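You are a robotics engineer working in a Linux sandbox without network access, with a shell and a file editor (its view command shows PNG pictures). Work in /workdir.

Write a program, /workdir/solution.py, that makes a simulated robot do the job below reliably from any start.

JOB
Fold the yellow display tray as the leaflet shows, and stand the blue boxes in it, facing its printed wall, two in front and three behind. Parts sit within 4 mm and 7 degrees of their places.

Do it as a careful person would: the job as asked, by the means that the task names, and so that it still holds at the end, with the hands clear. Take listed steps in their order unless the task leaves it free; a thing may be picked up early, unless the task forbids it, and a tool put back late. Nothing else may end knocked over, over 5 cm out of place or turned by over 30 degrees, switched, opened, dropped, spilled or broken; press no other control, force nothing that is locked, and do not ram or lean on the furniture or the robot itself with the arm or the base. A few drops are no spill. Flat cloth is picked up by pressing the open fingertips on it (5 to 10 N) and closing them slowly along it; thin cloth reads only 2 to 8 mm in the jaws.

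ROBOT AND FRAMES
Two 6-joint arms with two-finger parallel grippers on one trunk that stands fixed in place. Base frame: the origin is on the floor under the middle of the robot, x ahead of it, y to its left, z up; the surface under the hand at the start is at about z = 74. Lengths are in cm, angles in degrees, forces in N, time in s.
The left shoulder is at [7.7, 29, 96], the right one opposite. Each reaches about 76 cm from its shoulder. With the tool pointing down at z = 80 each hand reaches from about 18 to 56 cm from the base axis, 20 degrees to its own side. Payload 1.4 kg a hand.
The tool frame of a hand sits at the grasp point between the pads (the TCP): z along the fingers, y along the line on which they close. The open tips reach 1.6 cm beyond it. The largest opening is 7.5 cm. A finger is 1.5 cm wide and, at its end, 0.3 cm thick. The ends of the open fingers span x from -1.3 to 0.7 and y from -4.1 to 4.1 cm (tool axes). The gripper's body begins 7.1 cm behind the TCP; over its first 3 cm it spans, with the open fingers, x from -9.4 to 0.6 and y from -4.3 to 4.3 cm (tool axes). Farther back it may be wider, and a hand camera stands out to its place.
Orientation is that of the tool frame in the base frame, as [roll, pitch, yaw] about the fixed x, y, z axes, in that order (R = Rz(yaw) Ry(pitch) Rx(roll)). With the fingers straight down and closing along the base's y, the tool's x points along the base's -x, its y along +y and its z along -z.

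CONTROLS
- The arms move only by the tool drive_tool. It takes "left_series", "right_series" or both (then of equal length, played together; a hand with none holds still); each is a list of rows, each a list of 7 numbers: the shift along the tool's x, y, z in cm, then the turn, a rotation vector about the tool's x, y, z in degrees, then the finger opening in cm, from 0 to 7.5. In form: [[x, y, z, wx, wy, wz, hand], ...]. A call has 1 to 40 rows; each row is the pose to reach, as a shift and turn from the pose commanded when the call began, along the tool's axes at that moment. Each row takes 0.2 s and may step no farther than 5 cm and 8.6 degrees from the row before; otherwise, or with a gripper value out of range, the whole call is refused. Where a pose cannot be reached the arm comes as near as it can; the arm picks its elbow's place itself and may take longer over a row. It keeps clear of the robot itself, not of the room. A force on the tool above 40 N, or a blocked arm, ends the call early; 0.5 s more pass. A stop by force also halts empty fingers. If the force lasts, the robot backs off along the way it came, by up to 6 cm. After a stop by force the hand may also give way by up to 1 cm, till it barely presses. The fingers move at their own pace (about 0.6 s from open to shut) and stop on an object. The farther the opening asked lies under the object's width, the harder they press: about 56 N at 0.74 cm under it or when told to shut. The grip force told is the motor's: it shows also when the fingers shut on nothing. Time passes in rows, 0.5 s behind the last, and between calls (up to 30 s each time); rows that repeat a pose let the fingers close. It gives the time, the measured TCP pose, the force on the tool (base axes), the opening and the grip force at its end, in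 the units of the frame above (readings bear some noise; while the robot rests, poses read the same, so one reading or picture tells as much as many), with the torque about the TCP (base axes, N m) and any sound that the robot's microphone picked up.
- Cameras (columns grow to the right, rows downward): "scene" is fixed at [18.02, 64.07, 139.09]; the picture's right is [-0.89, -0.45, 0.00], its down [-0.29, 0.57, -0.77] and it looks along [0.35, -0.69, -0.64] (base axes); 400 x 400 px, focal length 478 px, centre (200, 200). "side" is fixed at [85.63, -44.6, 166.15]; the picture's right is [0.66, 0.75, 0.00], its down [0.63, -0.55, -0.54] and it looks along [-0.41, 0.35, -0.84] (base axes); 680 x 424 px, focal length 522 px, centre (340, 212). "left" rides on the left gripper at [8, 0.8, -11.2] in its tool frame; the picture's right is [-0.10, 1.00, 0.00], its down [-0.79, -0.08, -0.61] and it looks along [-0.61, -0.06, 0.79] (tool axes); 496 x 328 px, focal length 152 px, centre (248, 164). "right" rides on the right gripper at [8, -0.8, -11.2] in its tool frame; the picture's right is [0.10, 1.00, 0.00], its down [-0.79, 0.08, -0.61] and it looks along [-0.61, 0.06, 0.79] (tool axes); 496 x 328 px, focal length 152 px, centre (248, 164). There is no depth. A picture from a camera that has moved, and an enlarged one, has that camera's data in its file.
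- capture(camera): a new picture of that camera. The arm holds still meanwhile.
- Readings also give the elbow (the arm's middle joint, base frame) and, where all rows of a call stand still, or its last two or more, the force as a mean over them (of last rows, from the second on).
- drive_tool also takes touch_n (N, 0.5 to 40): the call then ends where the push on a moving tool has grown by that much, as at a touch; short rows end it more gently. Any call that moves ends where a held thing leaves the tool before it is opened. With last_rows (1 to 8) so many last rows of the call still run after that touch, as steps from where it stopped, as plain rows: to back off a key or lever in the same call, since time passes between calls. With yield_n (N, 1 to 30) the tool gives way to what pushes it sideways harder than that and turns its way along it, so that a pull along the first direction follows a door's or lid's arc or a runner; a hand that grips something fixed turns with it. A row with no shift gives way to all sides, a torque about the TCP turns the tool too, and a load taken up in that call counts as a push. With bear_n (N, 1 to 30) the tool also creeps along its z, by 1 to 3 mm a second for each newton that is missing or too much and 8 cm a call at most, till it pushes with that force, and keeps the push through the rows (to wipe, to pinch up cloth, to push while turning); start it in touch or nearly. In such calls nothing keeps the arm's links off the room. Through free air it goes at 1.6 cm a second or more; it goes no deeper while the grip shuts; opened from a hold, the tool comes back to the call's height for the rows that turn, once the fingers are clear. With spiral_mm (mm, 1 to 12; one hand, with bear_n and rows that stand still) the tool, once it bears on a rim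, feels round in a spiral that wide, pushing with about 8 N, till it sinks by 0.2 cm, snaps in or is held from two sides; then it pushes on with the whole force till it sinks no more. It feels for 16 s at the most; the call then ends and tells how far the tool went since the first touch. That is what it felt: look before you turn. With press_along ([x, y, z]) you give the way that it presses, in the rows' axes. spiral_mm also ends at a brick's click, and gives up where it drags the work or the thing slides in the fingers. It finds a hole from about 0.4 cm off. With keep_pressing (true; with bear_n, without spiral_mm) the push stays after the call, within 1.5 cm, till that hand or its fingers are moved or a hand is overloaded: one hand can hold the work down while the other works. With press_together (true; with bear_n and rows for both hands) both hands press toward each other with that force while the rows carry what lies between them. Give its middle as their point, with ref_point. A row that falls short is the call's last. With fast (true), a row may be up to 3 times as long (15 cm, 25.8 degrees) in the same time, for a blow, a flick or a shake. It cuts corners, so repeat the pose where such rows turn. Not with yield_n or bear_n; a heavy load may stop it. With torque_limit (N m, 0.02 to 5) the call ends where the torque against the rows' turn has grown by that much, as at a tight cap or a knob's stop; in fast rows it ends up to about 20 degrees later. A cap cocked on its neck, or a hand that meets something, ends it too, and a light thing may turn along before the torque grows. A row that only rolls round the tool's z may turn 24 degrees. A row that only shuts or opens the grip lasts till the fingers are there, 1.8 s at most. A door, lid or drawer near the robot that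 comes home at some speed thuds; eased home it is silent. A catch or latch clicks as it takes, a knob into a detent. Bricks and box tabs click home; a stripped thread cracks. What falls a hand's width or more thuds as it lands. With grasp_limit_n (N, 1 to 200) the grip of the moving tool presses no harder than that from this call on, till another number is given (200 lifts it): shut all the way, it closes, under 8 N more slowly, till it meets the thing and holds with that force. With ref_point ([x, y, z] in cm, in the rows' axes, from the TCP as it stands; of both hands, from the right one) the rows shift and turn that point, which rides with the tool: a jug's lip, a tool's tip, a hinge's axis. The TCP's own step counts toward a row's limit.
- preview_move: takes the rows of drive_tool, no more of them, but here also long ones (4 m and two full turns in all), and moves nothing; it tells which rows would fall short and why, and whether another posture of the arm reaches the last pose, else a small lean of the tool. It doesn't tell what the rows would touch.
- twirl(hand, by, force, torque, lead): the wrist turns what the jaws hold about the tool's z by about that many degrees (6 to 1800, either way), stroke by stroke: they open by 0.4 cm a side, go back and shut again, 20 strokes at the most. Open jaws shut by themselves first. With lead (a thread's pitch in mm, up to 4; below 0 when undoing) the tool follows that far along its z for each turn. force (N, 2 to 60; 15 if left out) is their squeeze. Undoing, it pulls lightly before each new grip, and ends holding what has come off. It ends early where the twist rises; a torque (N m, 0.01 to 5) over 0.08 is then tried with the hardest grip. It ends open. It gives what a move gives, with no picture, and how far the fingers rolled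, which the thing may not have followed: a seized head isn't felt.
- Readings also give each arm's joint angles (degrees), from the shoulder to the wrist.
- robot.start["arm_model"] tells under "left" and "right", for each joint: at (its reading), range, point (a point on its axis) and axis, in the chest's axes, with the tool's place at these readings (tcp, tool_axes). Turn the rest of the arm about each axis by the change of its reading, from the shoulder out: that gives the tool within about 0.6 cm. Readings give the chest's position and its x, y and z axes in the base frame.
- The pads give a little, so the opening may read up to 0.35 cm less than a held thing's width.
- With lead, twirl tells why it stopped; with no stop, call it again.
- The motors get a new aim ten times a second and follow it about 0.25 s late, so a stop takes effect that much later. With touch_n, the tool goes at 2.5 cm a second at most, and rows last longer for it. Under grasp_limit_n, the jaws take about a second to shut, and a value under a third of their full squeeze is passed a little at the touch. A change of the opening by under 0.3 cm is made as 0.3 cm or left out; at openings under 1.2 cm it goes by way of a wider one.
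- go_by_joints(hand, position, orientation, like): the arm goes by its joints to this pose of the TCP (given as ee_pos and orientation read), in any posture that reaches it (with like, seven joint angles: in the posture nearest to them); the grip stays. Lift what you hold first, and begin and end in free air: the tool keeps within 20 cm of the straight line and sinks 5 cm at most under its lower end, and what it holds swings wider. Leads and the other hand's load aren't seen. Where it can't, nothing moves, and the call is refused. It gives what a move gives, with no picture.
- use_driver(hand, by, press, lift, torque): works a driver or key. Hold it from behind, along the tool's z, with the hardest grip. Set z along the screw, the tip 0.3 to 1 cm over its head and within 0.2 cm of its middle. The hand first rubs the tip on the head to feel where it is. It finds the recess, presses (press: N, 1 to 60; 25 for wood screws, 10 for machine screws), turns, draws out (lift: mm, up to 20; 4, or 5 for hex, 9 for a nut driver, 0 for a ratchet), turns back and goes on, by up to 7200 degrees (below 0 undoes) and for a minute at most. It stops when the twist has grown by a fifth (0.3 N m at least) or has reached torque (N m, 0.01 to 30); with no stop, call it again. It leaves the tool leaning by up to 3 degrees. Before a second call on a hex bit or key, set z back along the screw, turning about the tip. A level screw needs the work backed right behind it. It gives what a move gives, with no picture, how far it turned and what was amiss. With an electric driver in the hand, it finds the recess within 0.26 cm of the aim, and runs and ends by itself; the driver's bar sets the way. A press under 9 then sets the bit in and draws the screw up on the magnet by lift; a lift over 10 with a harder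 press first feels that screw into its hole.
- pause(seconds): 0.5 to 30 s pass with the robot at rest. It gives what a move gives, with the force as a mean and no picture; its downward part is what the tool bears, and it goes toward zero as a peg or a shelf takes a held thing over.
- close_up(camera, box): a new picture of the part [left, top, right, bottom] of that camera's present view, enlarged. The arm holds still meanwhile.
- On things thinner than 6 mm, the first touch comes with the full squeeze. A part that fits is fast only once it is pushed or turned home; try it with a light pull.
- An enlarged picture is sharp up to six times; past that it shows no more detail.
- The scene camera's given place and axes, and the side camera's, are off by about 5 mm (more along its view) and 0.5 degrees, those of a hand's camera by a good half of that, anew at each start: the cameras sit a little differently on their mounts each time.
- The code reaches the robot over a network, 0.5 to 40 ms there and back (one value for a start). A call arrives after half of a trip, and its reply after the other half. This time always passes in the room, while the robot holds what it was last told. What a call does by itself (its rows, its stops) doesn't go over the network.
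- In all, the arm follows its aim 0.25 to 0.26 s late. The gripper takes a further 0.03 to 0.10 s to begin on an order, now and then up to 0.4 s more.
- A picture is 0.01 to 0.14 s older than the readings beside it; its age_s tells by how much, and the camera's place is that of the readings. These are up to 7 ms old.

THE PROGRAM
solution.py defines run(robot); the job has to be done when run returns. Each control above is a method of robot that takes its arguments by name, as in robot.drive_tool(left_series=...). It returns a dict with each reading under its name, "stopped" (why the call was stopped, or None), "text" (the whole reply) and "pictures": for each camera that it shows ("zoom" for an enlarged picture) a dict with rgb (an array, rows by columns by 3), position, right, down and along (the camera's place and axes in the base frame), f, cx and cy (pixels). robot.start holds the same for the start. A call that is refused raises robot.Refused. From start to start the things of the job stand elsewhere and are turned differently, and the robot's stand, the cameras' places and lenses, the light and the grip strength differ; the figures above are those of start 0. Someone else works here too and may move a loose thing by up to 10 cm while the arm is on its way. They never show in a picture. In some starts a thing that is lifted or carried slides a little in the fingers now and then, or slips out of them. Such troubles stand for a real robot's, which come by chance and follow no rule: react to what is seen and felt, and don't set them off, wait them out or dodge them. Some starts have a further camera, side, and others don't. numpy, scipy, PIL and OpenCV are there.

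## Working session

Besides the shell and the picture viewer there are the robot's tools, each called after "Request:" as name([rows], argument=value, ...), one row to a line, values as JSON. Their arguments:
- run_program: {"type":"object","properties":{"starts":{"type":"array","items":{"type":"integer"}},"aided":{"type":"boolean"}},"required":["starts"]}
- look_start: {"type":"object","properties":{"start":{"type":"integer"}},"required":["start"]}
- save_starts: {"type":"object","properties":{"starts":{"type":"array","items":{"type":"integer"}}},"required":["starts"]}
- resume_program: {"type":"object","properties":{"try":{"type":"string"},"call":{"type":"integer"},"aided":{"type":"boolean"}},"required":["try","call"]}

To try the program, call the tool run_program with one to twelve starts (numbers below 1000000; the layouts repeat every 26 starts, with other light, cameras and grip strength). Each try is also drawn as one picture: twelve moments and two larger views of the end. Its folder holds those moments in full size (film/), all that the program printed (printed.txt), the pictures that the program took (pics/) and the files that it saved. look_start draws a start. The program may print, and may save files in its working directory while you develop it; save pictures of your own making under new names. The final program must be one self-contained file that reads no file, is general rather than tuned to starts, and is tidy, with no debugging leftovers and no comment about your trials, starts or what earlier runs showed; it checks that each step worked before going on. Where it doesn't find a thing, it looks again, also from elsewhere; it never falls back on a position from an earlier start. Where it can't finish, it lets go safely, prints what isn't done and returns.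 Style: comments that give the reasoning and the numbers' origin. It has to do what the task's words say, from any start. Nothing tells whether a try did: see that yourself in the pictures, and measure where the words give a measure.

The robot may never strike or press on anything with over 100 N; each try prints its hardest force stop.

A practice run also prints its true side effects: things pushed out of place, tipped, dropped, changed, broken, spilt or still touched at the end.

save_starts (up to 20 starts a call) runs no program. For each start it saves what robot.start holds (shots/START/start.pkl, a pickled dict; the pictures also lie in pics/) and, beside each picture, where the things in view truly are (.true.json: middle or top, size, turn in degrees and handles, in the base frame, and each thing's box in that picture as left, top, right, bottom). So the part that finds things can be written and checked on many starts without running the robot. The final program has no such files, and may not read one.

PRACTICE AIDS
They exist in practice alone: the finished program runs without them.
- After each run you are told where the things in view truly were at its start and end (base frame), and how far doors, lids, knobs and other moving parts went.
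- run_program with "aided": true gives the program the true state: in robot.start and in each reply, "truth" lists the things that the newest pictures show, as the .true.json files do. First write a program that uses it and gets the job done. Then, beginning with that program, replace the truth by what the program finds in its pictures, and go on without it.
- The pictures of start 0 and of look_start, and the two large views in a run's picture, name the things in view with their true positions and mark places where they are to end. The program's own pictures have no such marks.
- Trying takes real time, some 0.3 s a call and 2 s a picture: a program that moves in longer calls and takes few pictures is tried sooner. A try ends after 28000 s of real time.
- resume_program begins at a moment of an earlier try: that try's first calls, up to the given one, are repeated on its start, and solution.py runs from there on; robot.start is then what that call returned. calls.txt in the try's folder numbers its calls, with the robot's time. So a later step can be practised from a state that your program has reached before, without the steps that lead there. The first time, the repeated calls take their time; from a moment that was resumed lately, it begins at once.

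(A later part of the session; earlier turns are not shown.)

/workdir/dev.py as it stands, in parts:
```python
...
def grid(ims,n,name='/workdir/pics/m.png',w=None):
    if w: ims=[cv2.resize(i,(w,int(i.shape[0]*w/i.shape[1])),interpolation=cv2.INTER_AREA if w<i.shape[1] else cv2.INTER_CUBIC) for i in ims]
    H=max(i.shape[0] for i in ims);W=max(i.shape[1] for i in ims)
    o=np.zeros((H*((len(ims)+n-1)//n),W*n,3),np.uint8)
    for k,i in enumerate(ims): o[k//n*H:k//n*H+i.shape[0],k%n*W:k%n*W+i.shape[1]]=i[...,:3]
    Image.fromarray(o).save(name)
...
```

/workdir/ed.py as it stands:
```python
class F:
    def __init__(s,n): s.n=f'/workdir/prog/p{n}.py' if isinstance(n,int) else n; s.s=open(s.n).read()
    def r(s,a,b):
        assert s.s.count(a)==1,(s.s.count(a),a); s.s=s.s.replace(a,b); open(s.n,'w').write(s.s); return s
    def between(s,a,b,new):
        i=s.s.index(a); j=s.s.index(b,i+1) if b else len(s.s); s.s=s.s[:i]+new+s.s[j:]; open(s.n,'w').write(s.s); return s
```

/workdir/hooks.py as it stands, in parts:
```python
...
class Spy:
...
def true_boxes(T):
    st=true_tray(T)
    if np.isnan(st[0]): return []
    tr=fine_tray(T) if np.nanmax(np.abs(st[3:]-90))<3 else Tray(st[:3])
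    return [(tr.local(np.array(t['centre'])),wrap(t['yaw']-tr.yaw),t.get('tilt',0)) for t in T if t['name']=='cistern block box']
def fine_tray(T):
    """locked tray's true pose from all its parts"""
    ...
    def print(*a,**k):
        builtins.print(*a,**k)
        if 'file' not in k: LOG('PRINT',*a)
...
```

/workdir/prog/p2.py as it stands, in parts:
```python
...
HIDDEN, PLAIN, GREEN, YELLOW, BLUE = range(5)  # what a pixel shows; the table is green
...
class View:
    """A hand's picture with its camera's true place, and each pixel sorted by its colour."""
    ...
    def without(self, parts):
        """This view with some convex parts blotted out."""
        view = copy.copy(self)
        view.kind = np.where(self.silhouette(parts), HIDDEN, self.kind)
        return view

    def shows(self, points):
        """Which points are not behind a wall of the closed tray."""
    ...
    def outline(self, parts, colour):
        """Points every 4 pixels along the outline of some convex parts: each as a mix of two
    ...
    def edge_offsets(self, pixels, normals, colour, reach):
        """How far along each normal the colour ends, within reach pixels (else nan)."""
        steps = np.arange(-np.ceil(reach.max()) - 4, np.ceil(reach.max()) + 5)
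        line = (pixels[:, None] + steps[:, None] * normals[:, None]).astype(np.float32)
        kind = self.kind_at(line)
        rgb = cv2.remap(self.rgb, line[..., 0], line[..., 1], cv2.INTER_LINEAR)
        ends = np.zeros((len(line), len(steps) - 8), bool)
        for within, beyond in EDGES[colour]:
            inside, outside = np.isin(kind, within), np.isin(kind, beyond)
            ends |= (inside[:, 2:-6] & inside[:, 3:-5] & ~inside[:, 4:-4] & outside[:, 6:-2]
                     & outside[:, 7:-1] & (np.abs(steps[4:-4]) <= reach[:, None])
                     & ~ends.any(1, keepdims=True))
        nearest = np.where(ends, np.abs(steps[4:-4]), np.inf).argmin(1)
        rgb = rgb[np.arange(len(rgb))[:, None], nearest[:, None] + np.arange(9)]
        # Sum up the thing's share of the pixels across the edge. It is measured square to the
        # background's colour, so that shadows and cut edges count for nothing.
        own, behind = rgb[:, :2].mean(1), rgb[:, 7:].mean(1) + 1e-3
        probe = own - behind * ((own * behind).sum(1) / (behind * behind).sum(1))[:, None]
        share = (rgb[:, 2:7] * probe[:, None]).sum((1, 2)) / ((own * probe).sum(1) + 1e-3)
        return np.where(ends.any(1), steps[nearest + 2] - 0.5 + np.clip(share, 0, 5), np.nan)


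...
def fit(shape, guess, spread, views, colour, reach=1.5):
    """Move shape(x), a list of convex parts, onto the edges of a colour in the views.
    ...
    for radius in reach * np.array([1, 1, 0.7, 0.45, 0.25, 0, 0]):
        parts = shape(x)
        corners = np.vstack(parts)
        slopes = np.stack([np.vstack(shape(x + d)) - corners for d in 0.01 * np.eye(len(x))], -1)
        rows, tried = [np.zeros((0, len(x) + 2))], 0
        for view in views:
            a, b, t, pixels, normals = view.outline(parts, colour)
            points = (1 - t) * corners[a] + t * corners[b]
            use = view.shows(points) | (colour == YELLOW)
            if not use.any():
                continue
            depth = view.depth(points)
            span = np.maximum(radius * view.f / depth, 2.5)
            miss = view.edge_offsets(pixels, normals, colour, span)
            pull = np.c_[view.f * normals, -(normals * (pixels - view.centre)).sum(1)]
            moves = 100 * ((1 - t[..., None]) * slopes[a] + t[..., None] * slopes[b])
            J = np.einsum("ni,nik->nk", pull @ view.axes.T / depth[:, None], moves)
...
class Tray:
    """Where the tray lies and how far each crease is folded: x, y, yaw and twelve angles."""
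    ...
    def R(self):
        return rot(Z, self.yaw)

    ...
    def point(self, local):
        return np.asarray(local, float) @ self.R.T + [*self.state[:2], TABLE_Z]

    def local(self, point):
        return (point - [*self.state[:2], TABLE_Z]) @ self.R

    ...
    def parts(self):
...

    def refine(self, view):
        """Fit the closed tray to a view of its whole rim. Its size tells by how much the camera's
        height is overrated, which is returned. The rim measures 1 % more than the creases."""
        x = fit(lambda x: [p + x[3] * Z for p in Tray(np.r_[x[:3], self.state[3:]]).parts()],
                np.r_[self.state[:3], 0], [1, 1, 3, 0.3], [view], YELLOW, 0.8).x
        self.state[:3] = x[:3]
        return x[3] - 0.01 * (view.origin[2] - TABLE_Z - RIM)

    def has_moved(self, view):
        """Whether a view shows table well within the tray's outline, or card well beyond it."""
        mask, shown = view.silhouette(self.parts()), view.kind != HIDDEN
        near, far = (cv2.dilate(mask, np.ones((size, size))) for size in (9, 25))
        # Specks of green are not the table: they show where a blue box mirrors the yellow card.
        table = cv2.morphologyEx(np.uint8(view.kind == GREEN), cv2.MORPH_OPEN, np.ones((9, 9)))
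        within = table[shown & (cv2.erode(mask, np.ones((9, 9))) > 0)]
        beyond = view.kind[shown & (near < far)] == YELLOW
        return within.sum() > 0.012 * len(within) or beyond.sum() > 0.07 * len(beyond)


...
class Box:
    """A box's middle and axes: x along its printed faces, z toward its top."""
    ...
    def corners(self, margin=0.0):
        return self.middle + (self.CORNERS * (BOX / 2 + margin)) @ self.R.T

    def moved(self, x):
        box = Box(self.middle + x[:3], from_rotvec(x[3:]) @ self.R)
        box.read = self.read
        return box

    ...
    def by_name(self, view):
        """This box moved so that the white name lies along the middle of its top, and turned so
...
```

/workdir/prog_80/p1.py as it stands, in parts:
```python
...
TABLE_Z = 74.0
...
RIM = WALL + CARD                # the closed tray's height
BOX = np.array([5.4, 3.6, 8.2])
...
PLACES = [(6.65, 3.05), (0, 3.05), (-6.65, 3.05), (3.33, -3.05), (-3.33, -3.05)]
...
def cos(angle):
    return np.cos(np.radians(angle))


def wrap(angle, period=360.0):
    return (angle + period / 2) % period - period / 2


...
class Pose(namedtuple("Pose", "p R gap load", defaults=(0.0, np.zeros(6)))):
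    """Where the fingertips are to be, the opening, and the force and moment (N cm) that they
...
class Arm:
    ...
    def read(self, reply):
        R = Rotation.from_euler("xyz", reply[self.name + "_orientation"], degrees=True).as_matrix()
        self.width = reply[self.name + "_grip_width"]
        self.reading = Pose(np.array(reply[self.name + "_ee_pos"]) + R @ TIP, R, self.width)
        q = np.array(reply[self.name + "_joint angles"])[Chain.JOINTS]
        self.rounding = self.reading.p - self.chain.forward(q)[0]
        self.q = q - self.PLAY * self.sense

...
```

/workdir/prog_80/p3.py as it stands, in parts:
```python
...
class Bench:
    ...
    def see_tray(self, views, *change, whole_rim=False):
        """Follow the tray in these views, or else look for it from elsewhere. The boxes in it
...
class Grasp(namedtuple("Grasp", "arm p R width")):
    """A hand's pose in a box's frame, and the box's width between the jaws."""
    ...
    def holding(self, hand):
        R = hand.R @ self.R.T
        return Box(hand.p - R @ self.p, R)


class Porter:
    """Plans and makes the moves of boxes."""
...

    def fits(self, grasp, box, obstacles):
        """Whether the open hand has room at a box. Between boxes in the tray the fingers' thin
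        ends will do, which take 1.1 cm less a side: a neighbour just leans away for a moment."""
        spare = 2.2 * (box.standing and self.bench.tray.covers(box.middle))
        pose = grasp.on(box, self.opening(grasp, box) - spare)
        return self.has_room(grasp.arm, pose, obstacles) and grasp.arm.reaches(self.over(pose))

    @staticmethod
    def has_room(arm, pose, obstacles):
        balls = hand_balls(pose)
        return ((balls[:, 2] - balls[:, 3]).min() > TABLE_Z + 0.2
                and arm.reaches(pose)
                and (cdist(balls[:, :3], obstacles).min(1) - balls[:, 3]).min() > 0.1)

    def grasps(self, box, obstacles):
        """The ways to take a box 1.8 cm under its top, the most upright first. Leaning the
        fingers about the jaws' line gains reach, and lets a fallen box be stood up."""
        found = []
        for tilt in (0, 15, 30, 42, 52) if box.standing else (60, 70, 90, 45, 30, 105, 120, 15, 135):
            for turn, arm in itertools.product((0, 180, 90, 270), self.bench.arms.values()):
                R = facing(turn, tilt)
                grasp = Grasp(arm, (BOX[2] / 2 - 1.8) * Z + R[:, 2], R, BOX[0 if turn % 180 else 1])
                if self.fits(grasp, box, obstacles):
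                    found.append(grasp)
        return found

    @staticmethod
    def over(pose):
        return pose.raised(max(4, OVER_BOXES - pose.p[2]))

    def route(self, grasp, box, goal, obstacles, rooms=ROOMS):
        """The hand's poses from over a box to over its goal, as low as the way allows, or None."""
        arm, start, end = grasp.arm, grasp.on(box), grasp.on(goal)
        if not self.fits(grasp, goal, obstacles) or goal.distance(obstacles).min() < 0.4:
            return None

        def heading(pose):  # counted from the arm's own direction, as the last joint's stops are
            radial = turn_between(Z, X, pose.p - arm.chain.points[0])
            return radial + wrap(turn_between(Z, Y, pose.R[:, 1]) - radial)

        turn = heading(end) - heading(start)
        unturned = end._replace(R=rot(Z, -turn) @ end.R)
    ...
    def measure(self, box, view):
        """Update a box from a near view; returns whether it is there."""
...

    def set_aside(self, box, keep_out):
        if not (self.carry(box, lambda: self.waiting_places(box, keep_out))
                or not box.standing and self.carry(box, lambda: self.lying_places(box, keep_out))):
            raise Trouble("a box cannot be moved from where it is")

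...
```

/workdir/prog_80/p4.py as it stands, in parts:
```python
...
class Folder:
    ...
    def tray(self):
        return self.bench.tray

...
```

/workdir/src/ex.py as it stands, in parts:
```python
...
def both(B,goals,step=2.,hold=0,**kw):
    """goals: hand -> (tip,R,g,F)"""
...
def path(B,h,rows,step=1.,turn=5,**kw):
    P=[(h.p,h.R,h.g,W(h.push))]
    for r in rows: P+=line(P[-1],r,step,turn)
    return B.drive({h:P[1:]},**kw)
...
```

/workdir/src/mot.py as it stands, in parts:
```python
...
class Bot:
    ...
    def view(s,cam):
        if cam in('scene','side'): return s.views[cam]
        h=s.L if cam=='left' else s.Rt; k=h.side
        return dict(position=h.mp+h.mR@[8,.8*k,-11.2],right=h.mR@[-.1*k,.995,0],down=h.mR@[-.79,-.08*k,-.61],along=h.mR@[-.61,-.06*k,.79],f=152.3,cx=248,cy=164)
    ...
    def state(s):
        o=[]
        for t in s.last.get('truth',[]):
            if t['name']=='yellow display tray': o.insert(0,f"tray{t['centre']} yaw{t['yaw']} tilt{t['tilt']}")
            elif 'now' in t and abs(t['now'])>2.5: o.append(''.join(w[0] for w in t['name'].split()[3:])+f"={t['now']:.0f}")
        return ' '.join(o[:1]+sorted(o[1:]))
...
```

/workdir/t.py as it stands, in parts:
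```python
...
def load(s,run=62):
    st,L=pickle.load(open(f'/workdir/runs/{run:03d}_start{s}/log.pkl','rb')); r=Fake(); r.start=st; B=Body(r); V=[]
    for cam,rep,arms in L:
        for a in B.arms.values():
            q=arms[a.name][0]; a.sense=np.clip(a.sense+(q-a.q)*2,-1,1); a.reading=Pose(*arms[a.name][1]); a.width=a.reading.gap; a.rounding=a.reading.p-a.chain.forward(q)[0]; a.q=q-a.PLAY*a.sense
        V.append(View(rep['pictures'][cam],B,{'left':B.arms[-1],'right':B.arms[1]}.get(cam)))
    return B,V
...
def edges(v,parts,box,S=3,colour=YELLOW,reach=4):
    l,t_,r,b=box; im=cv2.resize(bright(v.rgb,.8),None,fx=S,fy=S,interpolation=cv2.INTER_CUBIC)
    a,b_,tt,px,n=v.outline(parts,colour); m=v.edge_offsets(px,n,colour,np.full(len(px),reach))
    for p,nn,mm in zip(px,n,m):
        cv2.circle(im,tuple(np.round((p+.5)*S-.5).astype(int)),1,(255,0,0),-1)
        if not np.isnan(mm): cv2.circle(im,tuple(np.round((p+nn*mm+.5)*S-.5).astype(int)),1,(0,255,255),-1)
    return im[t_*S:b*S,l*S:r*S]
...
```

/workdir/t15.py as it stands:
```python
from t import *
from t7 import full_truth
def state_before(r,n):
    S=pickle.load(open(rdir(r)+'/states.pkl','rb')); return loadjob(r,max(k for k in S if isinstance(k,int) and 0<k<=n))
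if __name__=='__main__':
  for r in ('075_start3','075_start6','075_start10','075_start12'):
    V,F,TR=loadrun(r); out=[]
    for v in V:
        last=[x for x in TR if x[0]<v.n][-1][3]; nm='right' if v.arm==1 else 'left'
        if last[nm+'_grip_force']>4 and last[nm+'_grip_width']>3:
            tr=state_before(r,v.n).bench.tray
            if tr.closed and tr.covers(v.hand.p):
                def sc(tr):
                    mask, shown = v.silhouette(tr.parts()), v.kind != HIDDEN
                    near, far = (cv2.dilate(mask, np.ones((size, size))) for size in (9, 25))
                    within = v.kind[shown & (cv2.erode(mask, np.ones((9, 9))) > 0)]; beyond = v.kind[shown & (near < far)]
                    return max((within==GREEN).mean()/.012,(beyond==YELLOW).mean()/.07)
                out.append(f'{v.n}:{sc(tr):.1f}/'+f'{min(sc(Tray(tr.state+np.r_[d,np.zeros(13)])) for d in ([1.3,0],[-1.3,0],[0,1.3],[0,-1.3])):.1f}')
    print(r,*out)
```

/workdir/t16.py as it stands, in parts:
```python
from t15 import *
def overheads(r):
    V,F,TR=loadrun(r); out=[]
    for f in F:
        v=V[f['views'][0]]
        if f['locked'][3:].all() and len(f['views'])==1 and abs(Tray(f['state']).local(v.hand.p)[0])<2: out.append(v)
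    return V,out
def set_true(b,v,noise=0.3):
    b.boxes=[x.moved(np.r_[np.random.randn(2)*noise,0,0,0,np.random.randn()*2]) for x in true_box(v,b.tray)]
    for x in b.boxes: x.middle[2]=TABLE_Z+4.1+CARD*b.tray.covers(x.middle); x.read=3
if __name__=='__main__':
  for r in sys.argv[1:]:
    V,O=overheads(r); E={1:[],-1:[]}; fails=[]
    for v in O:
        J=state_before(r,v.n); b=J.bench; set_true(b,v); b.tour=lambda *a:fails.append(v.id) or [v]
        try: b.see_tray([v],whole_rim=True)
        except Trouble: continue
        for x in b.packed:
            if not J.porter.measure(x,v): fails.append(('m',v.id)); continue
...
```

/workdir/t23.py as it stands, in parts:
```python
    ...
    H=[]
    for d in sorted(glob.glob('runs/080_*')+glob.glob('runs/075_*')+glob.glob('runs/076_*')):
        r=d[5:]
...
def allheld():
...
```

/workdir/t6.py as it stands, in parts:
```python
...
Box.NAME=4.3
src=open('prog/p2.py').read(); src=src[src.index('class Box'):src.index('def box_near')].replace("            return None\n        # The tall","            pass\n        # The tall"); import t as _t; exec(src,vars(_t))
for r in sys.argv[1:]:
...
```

```bash
cd /workdir && export OMP_NUM_THREADS=1 OPENBLAS_NUM_THREADS=1 && python3 - <<'E'
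import sys; sys.path.insert(0,'/workdir')
from ed import F
s=open('prog/p3.py').read()
a=s.index('    @staticmethod\n    def as_held'); b=s.index('    def set_aside')
new='''    @staticmethod
    def as_held(grasp, view):
        """The grasp as the hand's camera shows it: the box may sit farther back in the fingers
        than planned, or have slid down. From leaning fingers its whole outline shows and tells
        both. From upright ones there is only the name on its top, which either one shifts the same
        way: up to 0.3 cm of that is taken as the grasp's own error, the rest as a slide."""
        hand, box = view.hand, grasp.holding(view.hand)
        side, slides = hand.R[:, 1], np.arange(0, 3, 0.7)
        back, off = np.cross(Z, side), np.zeros(3)
        if box.standing and -hand.R[2, 2] < cos(10):
            ways = np.array([back, side, -Z])
            found = max((fit(lambda x: [box.corners() + x @ ways], [0, 0, slide], [0.25, 0.1, 1],
                             [view], BLUE, 0.8) for slide in slides),
                        key=lambda found: found.share - abs(found.x[2]) / 50)
            if found.share > 0.65:
                off = (found.x * [1, 0, 1]) @ ways
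        elif box.standing:
            names = (box.moved(np.r_[-slide * Z, 0, 0, 0]).by_name(view) for slide in slides)
            named = next(filter(None, names), box)
            sight = named.middle + BOX[2] / 2 * Z - view.origin
            slope = sight @ back / sight[2]
            shift = (named.middle - box.middle) @ (back - slope * Z)
            error = np.clip(shift, -0.6, 0.3) * (shift < 0.6)
            off = error * back - max(shift - error, 0) / slope * Z
        return grasp._replace(p=grasp.p - off @ box.R)

'''
open('prog/p3.py','w').write(s[:a]+new+s[b:])
E
cat > t24.py <<'E'
from t23 import *
E=[]; np.random.seed(1)
for r,v,tr,tb,tilt in allheld():
    side=v.hand.R[:,1]; back=np.cross(Z,side); tb.middle+=side*((v.hand.p-tb.middle)@side); row=[]
    for slide in (0,1,2.5):
        b=tb.moved(np.r_[slide*Z+back*np.random.randn()*.15,0,0,0]); g=Grasp(None,(v.hand.p-b.middle)@b.R,b.R.T@v.hand.R,3.6)
        m=Porter.as_held(g,v).holding(v.hand).middle-tb.middle; row+=[m@back,m[2]]
    E.append([np.degrees(np.arccos(-v.hand.R[2,2])),tr.local(tb.middle)[2],*row])
    if np.abs(row[:2]).max()>.4: print(r,v.id,np.array(E[-1]),tilt)
E=np.array(E)
for t0 in (0,15,30):
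  for lo in (0,1):
    e=E[(np.abs(E[:,0]-t0)<5)&((E[:,1]<8)==lo)]
    if len(e): print(t0,'low' if lo else 'high',len(e),np.median(e[:,2:],0),e[:,2:].std(0))
E
python3 t24.py; python3 t16.py 080_start15 080_start17 080_start19 080_start20 080_start21 080_start22
```

```text
076_start14 85 [15.3  16.2  -0.09 -0.42 -0.04 -0.34 -0.04 -0.34] 1
0 high 14 [ 0.07  0.   -0.01 -0.23  0.01 -0.21] [0.08 0.   0.13 0.42 0.13 0.76]
0 low 78 [ 0.04  0.    0.01 -0.17 -0.   -0.08] [0.14 0.04 0.2  0.36 0.17 0.42]
15 high 32 [-0.11 -0.11 -0.1  -0.11 -0.08 -0.06] [0.09 0.1  0.07 0.21 0.1  1.32]
30 high 12 [0.01 0.05 0.03 0.11 0.   0.24] [0.14 0.16 0.14 0.16 0.13 1.16]
080_start15 fails [] | 1 n12 [-0.03  0.01 -0.22] sd [0.04 0.03 0.33] | -1 n14 [ 0.02  0.03 -0.54] sd [0.03 0.05 0.51]
080_start17 fails [] | 1 n8 [-0.06  0.05 -0.76] sd [0.04 0.04 0.49] | -1 n20 [-0.    0.06 -0.57] sd [0.03 0.05 0.46]
080_start19 fails [] | 1 n25 [-0.02 -0.02 -0.74] sd [0.04 0.06 0.4 ] | -1 n20 [-0.01 -0.1  -0.45] sd [0.03 0.09 0.47]
080_start20 fails [] | 1 n16 [-0.02  0.03 -0.57] sd [0.03 0.06 0.58] | -1 n18 [-0.01  0.01 -0.52] sd [0.03 0.05 0.59]
080_start21 fails [] | 1 n14 [-0.03 -0.03 -0.6 ] sd [0.02 0.05 0.28] | -1 n14 [-0.01 -0.06 -0.52] sd [0.03 0.05 0.41]
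080_start22 fails [] | 1 n11 [-0.04 -0.06 -0.54] sd [0.04 0.05 0.38] | -1 n20 [-0.03 -0.02 -0.29] sd [0.05 0.04 0.5 ]
```

```bash
cd /workdir && export OMP_NUM_THREADS=1 OPENBLAS_NUM_THREADS=1 && python3 - <<'E'
from t16 import *
r='080_start19'
V,O=overheads(r)
for v in O:
    J=state_before(r,v.n); b=J.bench; set_true(b,v); b.tour=lambda *a:[v]; z0=v.origin[2]
    b.see_tray([v],whole_rim=True); s=''
    for x in sorted(b.packed,key=lambda x:tuple(-b.tray.local(x.middle).round()[1::-1])):
        J.porter.measure(x,v); l=b.tray.local(x.middle); t=min(true_boxes(v.truth),key=lambda t:np.linalg.norm(t[0]-l)); s+=str((l-t[0])[:2])
    print(v.id,v.arm,b.tray.state[:3]-fine_tray(v.truth).state[:3],round(v.origin[2]-z0,2),s)
    if v.arm==-1: last=v,b
v,b=last
im=edges(v.without([x.corners(.5) for x in b.packed]),b.tray.parts(),(110,90,390,290),S=4)
grid([im],1)
print([ (t['name'][20:],round(t['now'],1)) for t in v.truth if 'now' in t])
E
```

```text
86 1 [-0.57  0.02 -0.13] 0.0 
90 1 [-0.55  0.01  0.2 ] 0.0 
93 1 [-0.56 -0.   -0.22] 0.0 [-0.03  0.14]
96 -1 [-0.54  0.04 -0.  ] 0.0 [-0.04  0.06][0.01 0.06]
99 -1 [-0.57  0.05  0.06] -0.07 [-0.07 -0.02][ 0.04 -0.02][0.05 0.01]
102 1 [-0.56 -0.04  0.54] 0.0 [-0.03  0.01][0.05 0.05][0.   0.13][-0.07 -0.01]
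105 1 [-0.43 -0.01  0.08] -0.03 [-0.06 -0.03][ 0.02 -0.03][-0.02 -0.  ][-0.05 -0.07][-0.02 -0.05]
108 -1 [-0.35  0.06  0.15] -0.01 [-0.06 -0.2 ][ 0.03 -0.2 ][-0.   -0.14][-0.02 -0.22][-0.03 -0.17]
117 -1 [-0.36  0.07 -0.15] -0.02 [-0.07 -0.2 ][ 0.05 -0.16][-0.03 -0.15][-0.01 -0.18][-0.02 -0.17]
118 1 [-0.38 -0.05 -0.04] 0.01 [-0.02 -0.1 ][ 0.06 -0.03][-0.03 -0.01][-0.  -0.1][-0.03 -0.07]
121 1 [-0.46 -0.07  0.25] 0.0 [-0.08 -0.12][ 0.01 -0.06][-0.02 -0.01][-0.08 -0.1 ][-0.07 -0.04]
130 -1 [-0.45  0.09  0.11] -0.0 [ 0.04 -0.15][ 0.05 -0.1 ][ 0.01 -0.05][-0.   -0.12][-0.02 -0.08]
131 1 [-0.45 -0.08  0.18] 0.04 [ 0.03 -0.07][ 0.06 -0.01][-0.    0.03][-0.06 -0.02][-0.05 -0.07]
[('back wall', 89.4), ('right wall top', 89.1), ('left wall top', 89.5), ('front wall', 89.4), ('right inner wall', 90.1), ('left inner wall', 89.8), ('right back ear', 89.6), ('left back ear', 89.6), ('right outer wall', 89.5), ('left outer wall', 89.5)]
```

View /workdir/pics/m.png

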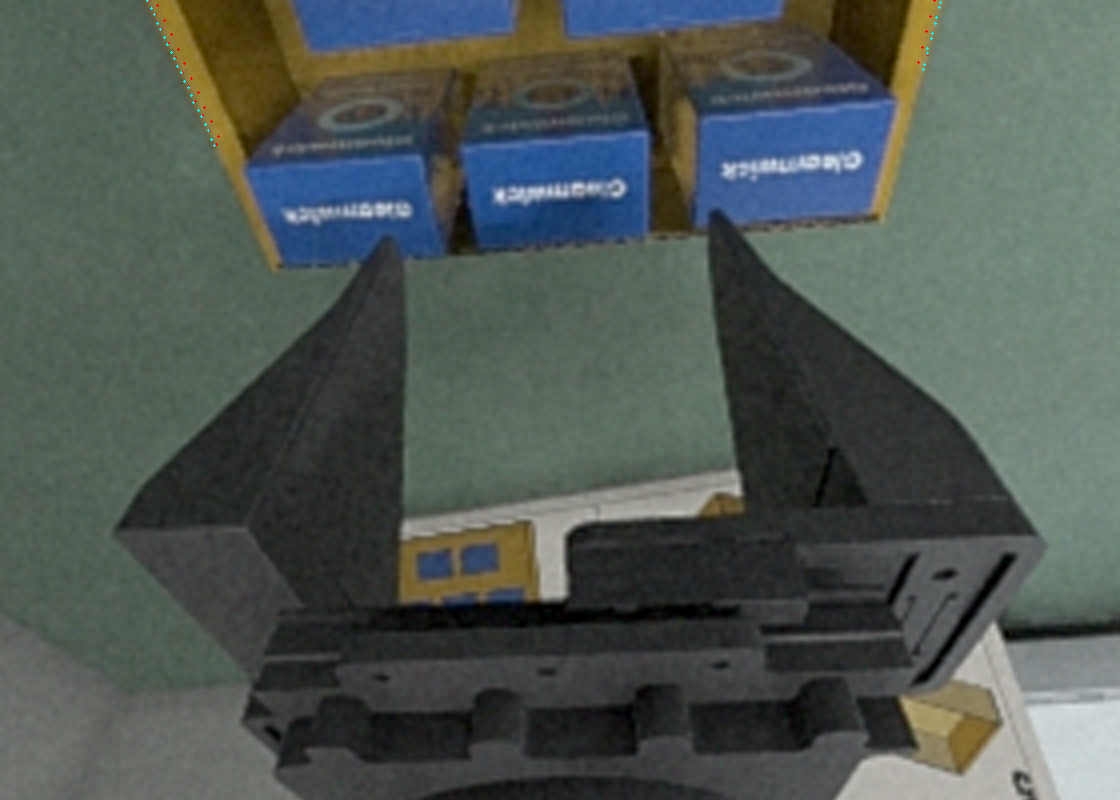

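```bash
cd /workdir && export OMP_NUM_THREADS=1 OPENBLAS_NUM_THREADS=1 && python3 - <<'E'
from t16 import *
r='080_start19'
V,O=overheads(r); ims=[]
for v in O:
    if v.id not in (96,108): continue
    J=state_before(r,v.n); b=J.bench; set_true(b,v,0); b.tour=lambda *a:[v]
    b.see_tray([v],whole_rim=True); print(b.tray.local(v.origin))
    ims.append(edges(v.without([x.corners(.5) for x in b.packed]),b.tray.parts(),(110,20,390,120),S=4))
grid(ims,1)
E
```

```text
[-0.77 -5.56 24.71]
[-0.63 -5.59 24.92]
```

View /workdir/pics/m.png

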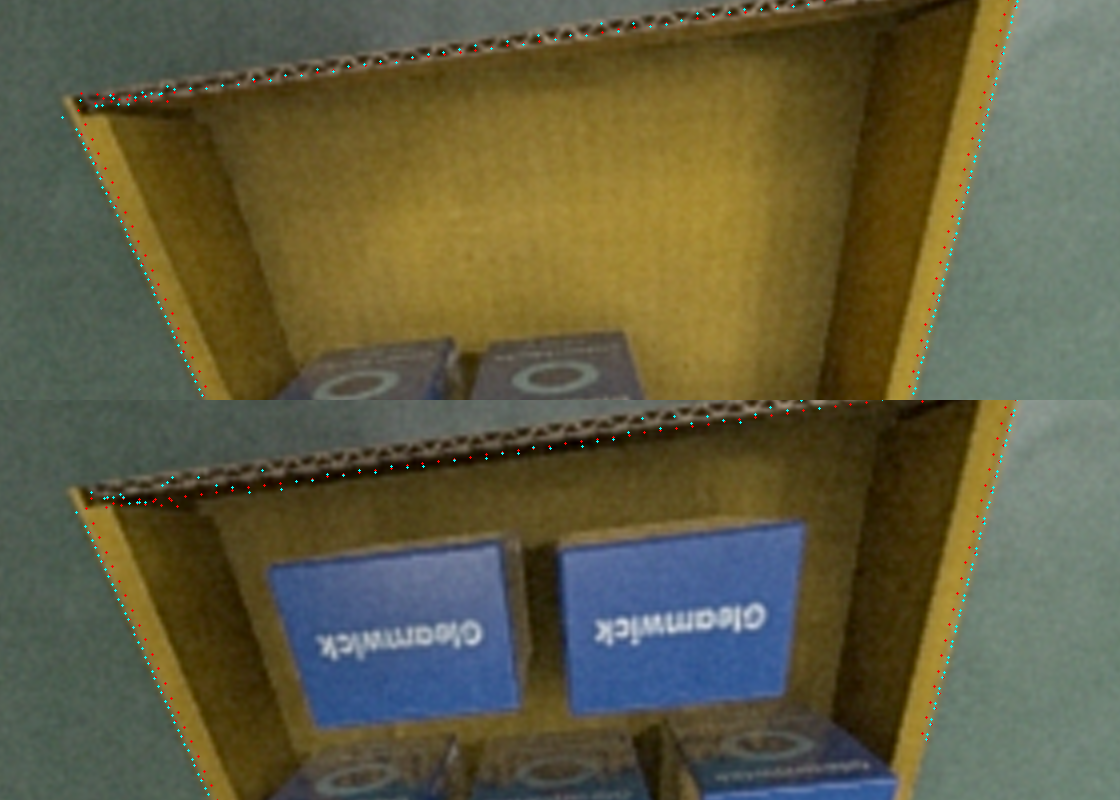

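```bash
cd /workdir && export OMP_NUM_THREADS=1 OPENBLAS_NUM_THREADS=1 && cat > t25.py <<'E'
"""overhead views cached with the tray as follow leaves it"""
from t16 import *
import os
if not os.path.exists('overs.pkl'):
    H=[]
    for d in sorted(glob.glob('runs/080_*')+glob.glob('runs/075_*')+glob.glob('runs/076_*')):
        r=d[5:]; V,O=overheads(r)
        for v in O:
            b=state_before(r,v.n).bench; set_true(b,v); b.tour=lambda *a:[v]
            try: b.see_tray([v])
            except Trouble: continue
            if not b.packed: continue
            dd=dict(vars(v)); dd['rgb']=v.rgb.astype(np.uint8); dd['hand']=tuple(v.hand); H.append((r,dd,b.tray.state,[(x.middle,x.R) for x in b.packed]))
    pickle.dump(H,open('overs.pkl','wb'))
def allover():
    for r,dd,st,bs in pickle.load(open('overs.pkl','rb')):
        v=View.__new__(View); vars(v).update(dd); v.rgb=v.rgb.astype(np.float32); v.hand=Pose(*v.hand); B=[Box(*x) for x in bs]
        for x in B: x.read=3
        yield r,v,Tray(st),B
def report(refine):
    E={}
    for r,v,tr,B in allover():
        dz=refine(tr,v.without([x.corners(.5) for x in B])); v.origin=v.origin-dz*Z
        for x in B:
            x=x.by_name(v)
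            if not x: continue
            l=tr.local(x.middle); t=min(true_boxes(v.truth),key=lambda t:np.linalg.norm(t[0]-l)); E.setdefault(r,[]).append([*(l-t[0])[:2],wrap(x.yaw-tr.yaw-t[1]),dz,*t[0][:2],len(B),v.arm])
    print(*[f'{r[-7:]} {np.mean(e,0)[:2]}' for r,e in E.items()])
    A=np.vstack(list(E.values())); print('all',len(A),A[:,:4].mean(0),A[:,:4].std(0).round(3).tolist(),'p99',np.percentile(np.linalg.norm(A[:,:2],axis=1),[90,99]))
    for p in PLACES:
        e=A[np.linalg.norm(A[:,4:6]-p,axis=1)<1.5]; print(p,e[:,:3].mean(0),e[:,:2].std(0),end=' ')
    print(); return A
if __name__=='__main__':
    report(Tray.refine)
E
python3 t25.py
cat > t26.py <<'E'
from t25 import *
def refine(self,view,TH=0.12,K=0.0):
    rise=0
    for reach in (7,4,4):
        parts=self.parts(); corners=np.vstack(parts)
        v=copy.copy(view); v.origin=view.origin-rise*Z
        a,b,t,pixels,normals=v.outline(parts,GREEN)
        points=(1-t)*corners[a]+t*corners[b]
        steps=np.arange(reach+2,-reach-1,-1.0)
        line=(pixels[:,None]+steps[:,None]*normals[:,None]).astype(np.float32)
        rgb=cv2.remap(cv2.GaussianBlur(view.rgb,(0,0),.7),line[...,0],line[...,1],cv2.INTER_LINEAR)+6
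        red=np.log(rgb[...,0]/rgb[...,1]); red-=red[:,:3].mean(1,keepdims=True); red=np.maximum.accumulate(red,1)
        miss=np.array([np.interp(TH,r,steps,right=np.nan) for r in red]); ok=~np.isnan(miss)
        moves=[X,Y,np.radians(np.cross(Z,points-self.point((0,0,0)))),Z]
        J=np.stack([((v.pixels(points+.01*m)-v.pixels(points))*normals).sum(1)*100 for m in moves],1)[ok]
        x=least_squares(lambda x:np.r_[J@x-miss[ok],x],np.zeros(4),loss='cauchy',f_scale=.7).x
        self.state[:3]+=x[:3]; rise+=x[3]
    return rise-K*(view.origin[2]-TABLE_Z-RIM)
for TH in (.1,.16): report(lambda t,v:refine(t,v,TH,.015))
E
python3 t26.py
```

```text
start10 [0.   0.02] start12 [-0.03  0.03] _start3 [-0.02  0.03] start13 [-0.01 -0.05] start14 [-0.04 -0.05] start18 [-0.01  0.1 ] start15 [-0.01  0.02] start17 [-0.02  0.05] start19 [-0.02 -0.07] start20 [-0.02  0.02] start21 [-0.02 -0.04] start22 [-0.04 -0.03]
all 384 [-0.02 -0.01 -0.42 -0.04] [0.041, 0.075, 0.491, 0.076] p99 [0.13 0.21]
(6.65, 3.05) [-0.03  0.01 -0.41] [0.04 0.06] (0, 3.05) [-0.01  0.   -0.35] [0.04 0.07] (-6.65, 3.05) [-0.01 -0.02 -0.55] [0.05 0.09] (3.33, -3.05) [-0.02 -0.04 -0.45] [0.04 0.06] (-3.33, -3.05) [-0.03 -0.05 -0.33] [0.04 0.08] 
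start10 [-0.02  0.05] start12 [-0.08  0.04] _start3 [-0.11  0.06] start13 [-0.05  0.03] start14 [-0.07  0.02] start18 [-0.04  0.1 ] start15 [-0.04  0.05] start17 [-0.06  0.04] start19 [-0.06  0.04] start20 [-0.06  0.05] start21 [-0.05  0.02] start22 [-0.07 -0.  ]
all 384 [-0.06  0.04 -0.21 -0.04] [0.039, 0.042, 0.447, 0.061] p99 [0.13 0.18]
(6.65, 3.05) [-0.07  0.05 -0.17] [0.03 0.04] (0, 3.05) [-0.04  0.03 -0.13] [0.03 0.04] (-6.65, 3.05) [-0.06  0.02 -0.34] [0.04 0.05] (3.33, -3.05) [-0.03  0.04 -0.24] [0.03 0.03] (-3.33, -3.05) [-0.05  0.03 -0.23] [0.04 0.05] 
start10 [-0.02  0.05] start12 [-0.06  0.05] _start3 [-0.07  0.07] start13 [-0.05  0.03] start14 [-0.07  0.02] start18 [-0.04  0.1 ] start15 [-0.04  0.05] start17 [-0.06  0.04] start19 [-0.07  0.03] start20 [-0.06  0.04] start21 [-0.06  0.02] start22 [-0.07 -0.01]
all 384 [-0.05  0.04 -0.17 -0.15] [0.048, 0.048, 0.446, 0.061] p99 [0.14 0.21]
(6.65, 3.05) [-0.04  0.07 -0.14] [0.04 0.04] (0, 3.05) [-0.05  0.04 -0.1 ] [0.04 0.04] (-6.65, 3.05) [-0.11  0.02 -0.31] [0.04 0.05] (3.33, -3.05) [-0.01  0.   -0.2 ] [0.03 0.03] (-3.33, -3.05) [-0.08 -0.01 -0.2 ] [0.04 0.04] 
```

```bash
cd /workdir && export OMP_NUM_THREADS=1 OPENBLAS_NUM_THREADS=1 && python3 - <<'E'
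import sys; sys.path.insert(0,'/workdir')
from ed import F
F(2).r('''        rgb = cv2.remap(self.rgb, line[..., 0], line[..., 1], cv2.INTER_LINEAR)
        ends = np.zeros''','''        rgb = cv2.remap(self.rgb, line[..., 0], line[..., 1], cv2.INTER_LINEAR)
        if colour == GREEN:  # coming from the table: even cut or shaded card is redder than that
            rgb = cv2.GaussianBlur(rgb[:, ::-1], (0, 0), 0.7) + 6
            red = np.log(rgb[..., 0] / rgb[..., 1])
            red = np.maximum.accumulate(red - red[:, :3].mean(1, keepdims=True), 1)
            return np.array([np.interp(0.1, rise, steps[::-1], right=np.nan) for rise in red])
        ends = np.zeros''')
F(2).r('use = view.shows(points) | (colour == YELLOW)','use = view.shows(points) | (colour != BLUE)')
s=open('prog/p2.py').read(); a=s.index('    def refine'); b=s.index('    def has_moved')
open('prog/p2.py','w').write(s[:a]+'''    def refine(self, view):
        """Fit the closed tray to where the table ends in a view of its whole rim. Its size tells by
        how much the camera's height is overrated, which is returned. Against true places, blur and
        uneven light make the rim 1.5 % too large and shift it by half a millimetre."""
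        x = fit(lambda x: [p + x[3] * Z for p in Tray(np.r_[x[:3], self.state[3:]]).parts()],
                np.r_[self.state[:3], 0], [1, 1, 3, 0.5], [view], GREEN, 0.6).x
        self.state[:3] = x[:3] + self.R @ [-0.05, 0.04, 0]
        return x[3] - 0.015 * (view.origin[2] - TABLE_Z - RIM)

'''+s[b:])
E
python3 t25.py
```

```text
start10 [0.03 0.01] start12 [-0.03 -0.  ] _start3 [-0.06  0.02] start13 [ 0.   -0.01] start14 [-0.02 -0.02] start18 [0.01 0.06] start15 [0.01 0.01] start17 [-0.01  0.  ] start19 [-0.01 -0.  ] start20 [-0.01  0.01] start21 [-0.   -0.02] start22 [-0.02 -0.04]
all 384 [-0.01 -0.   -0.21 -0.04] [0.039, 0.043, 0.447, 0.061] p99 [0.08 0.17]
(6.65, 3.05) [-0.02  0.02 -0.17] [0.03 0.04] (0, 3.05) [ 0.01 -0.   -0.13] [0.03 0.04] (-6.65, 3.05) [-0.01 -0.02 -0.35] [0.04 0.05] (3.33, -3.05) [ 0.02 -0.   -0.24] [0.03 0.03] (-3.33, -3.05) [-0.   -0.01 -0.24] [0.04 0.05] 
```

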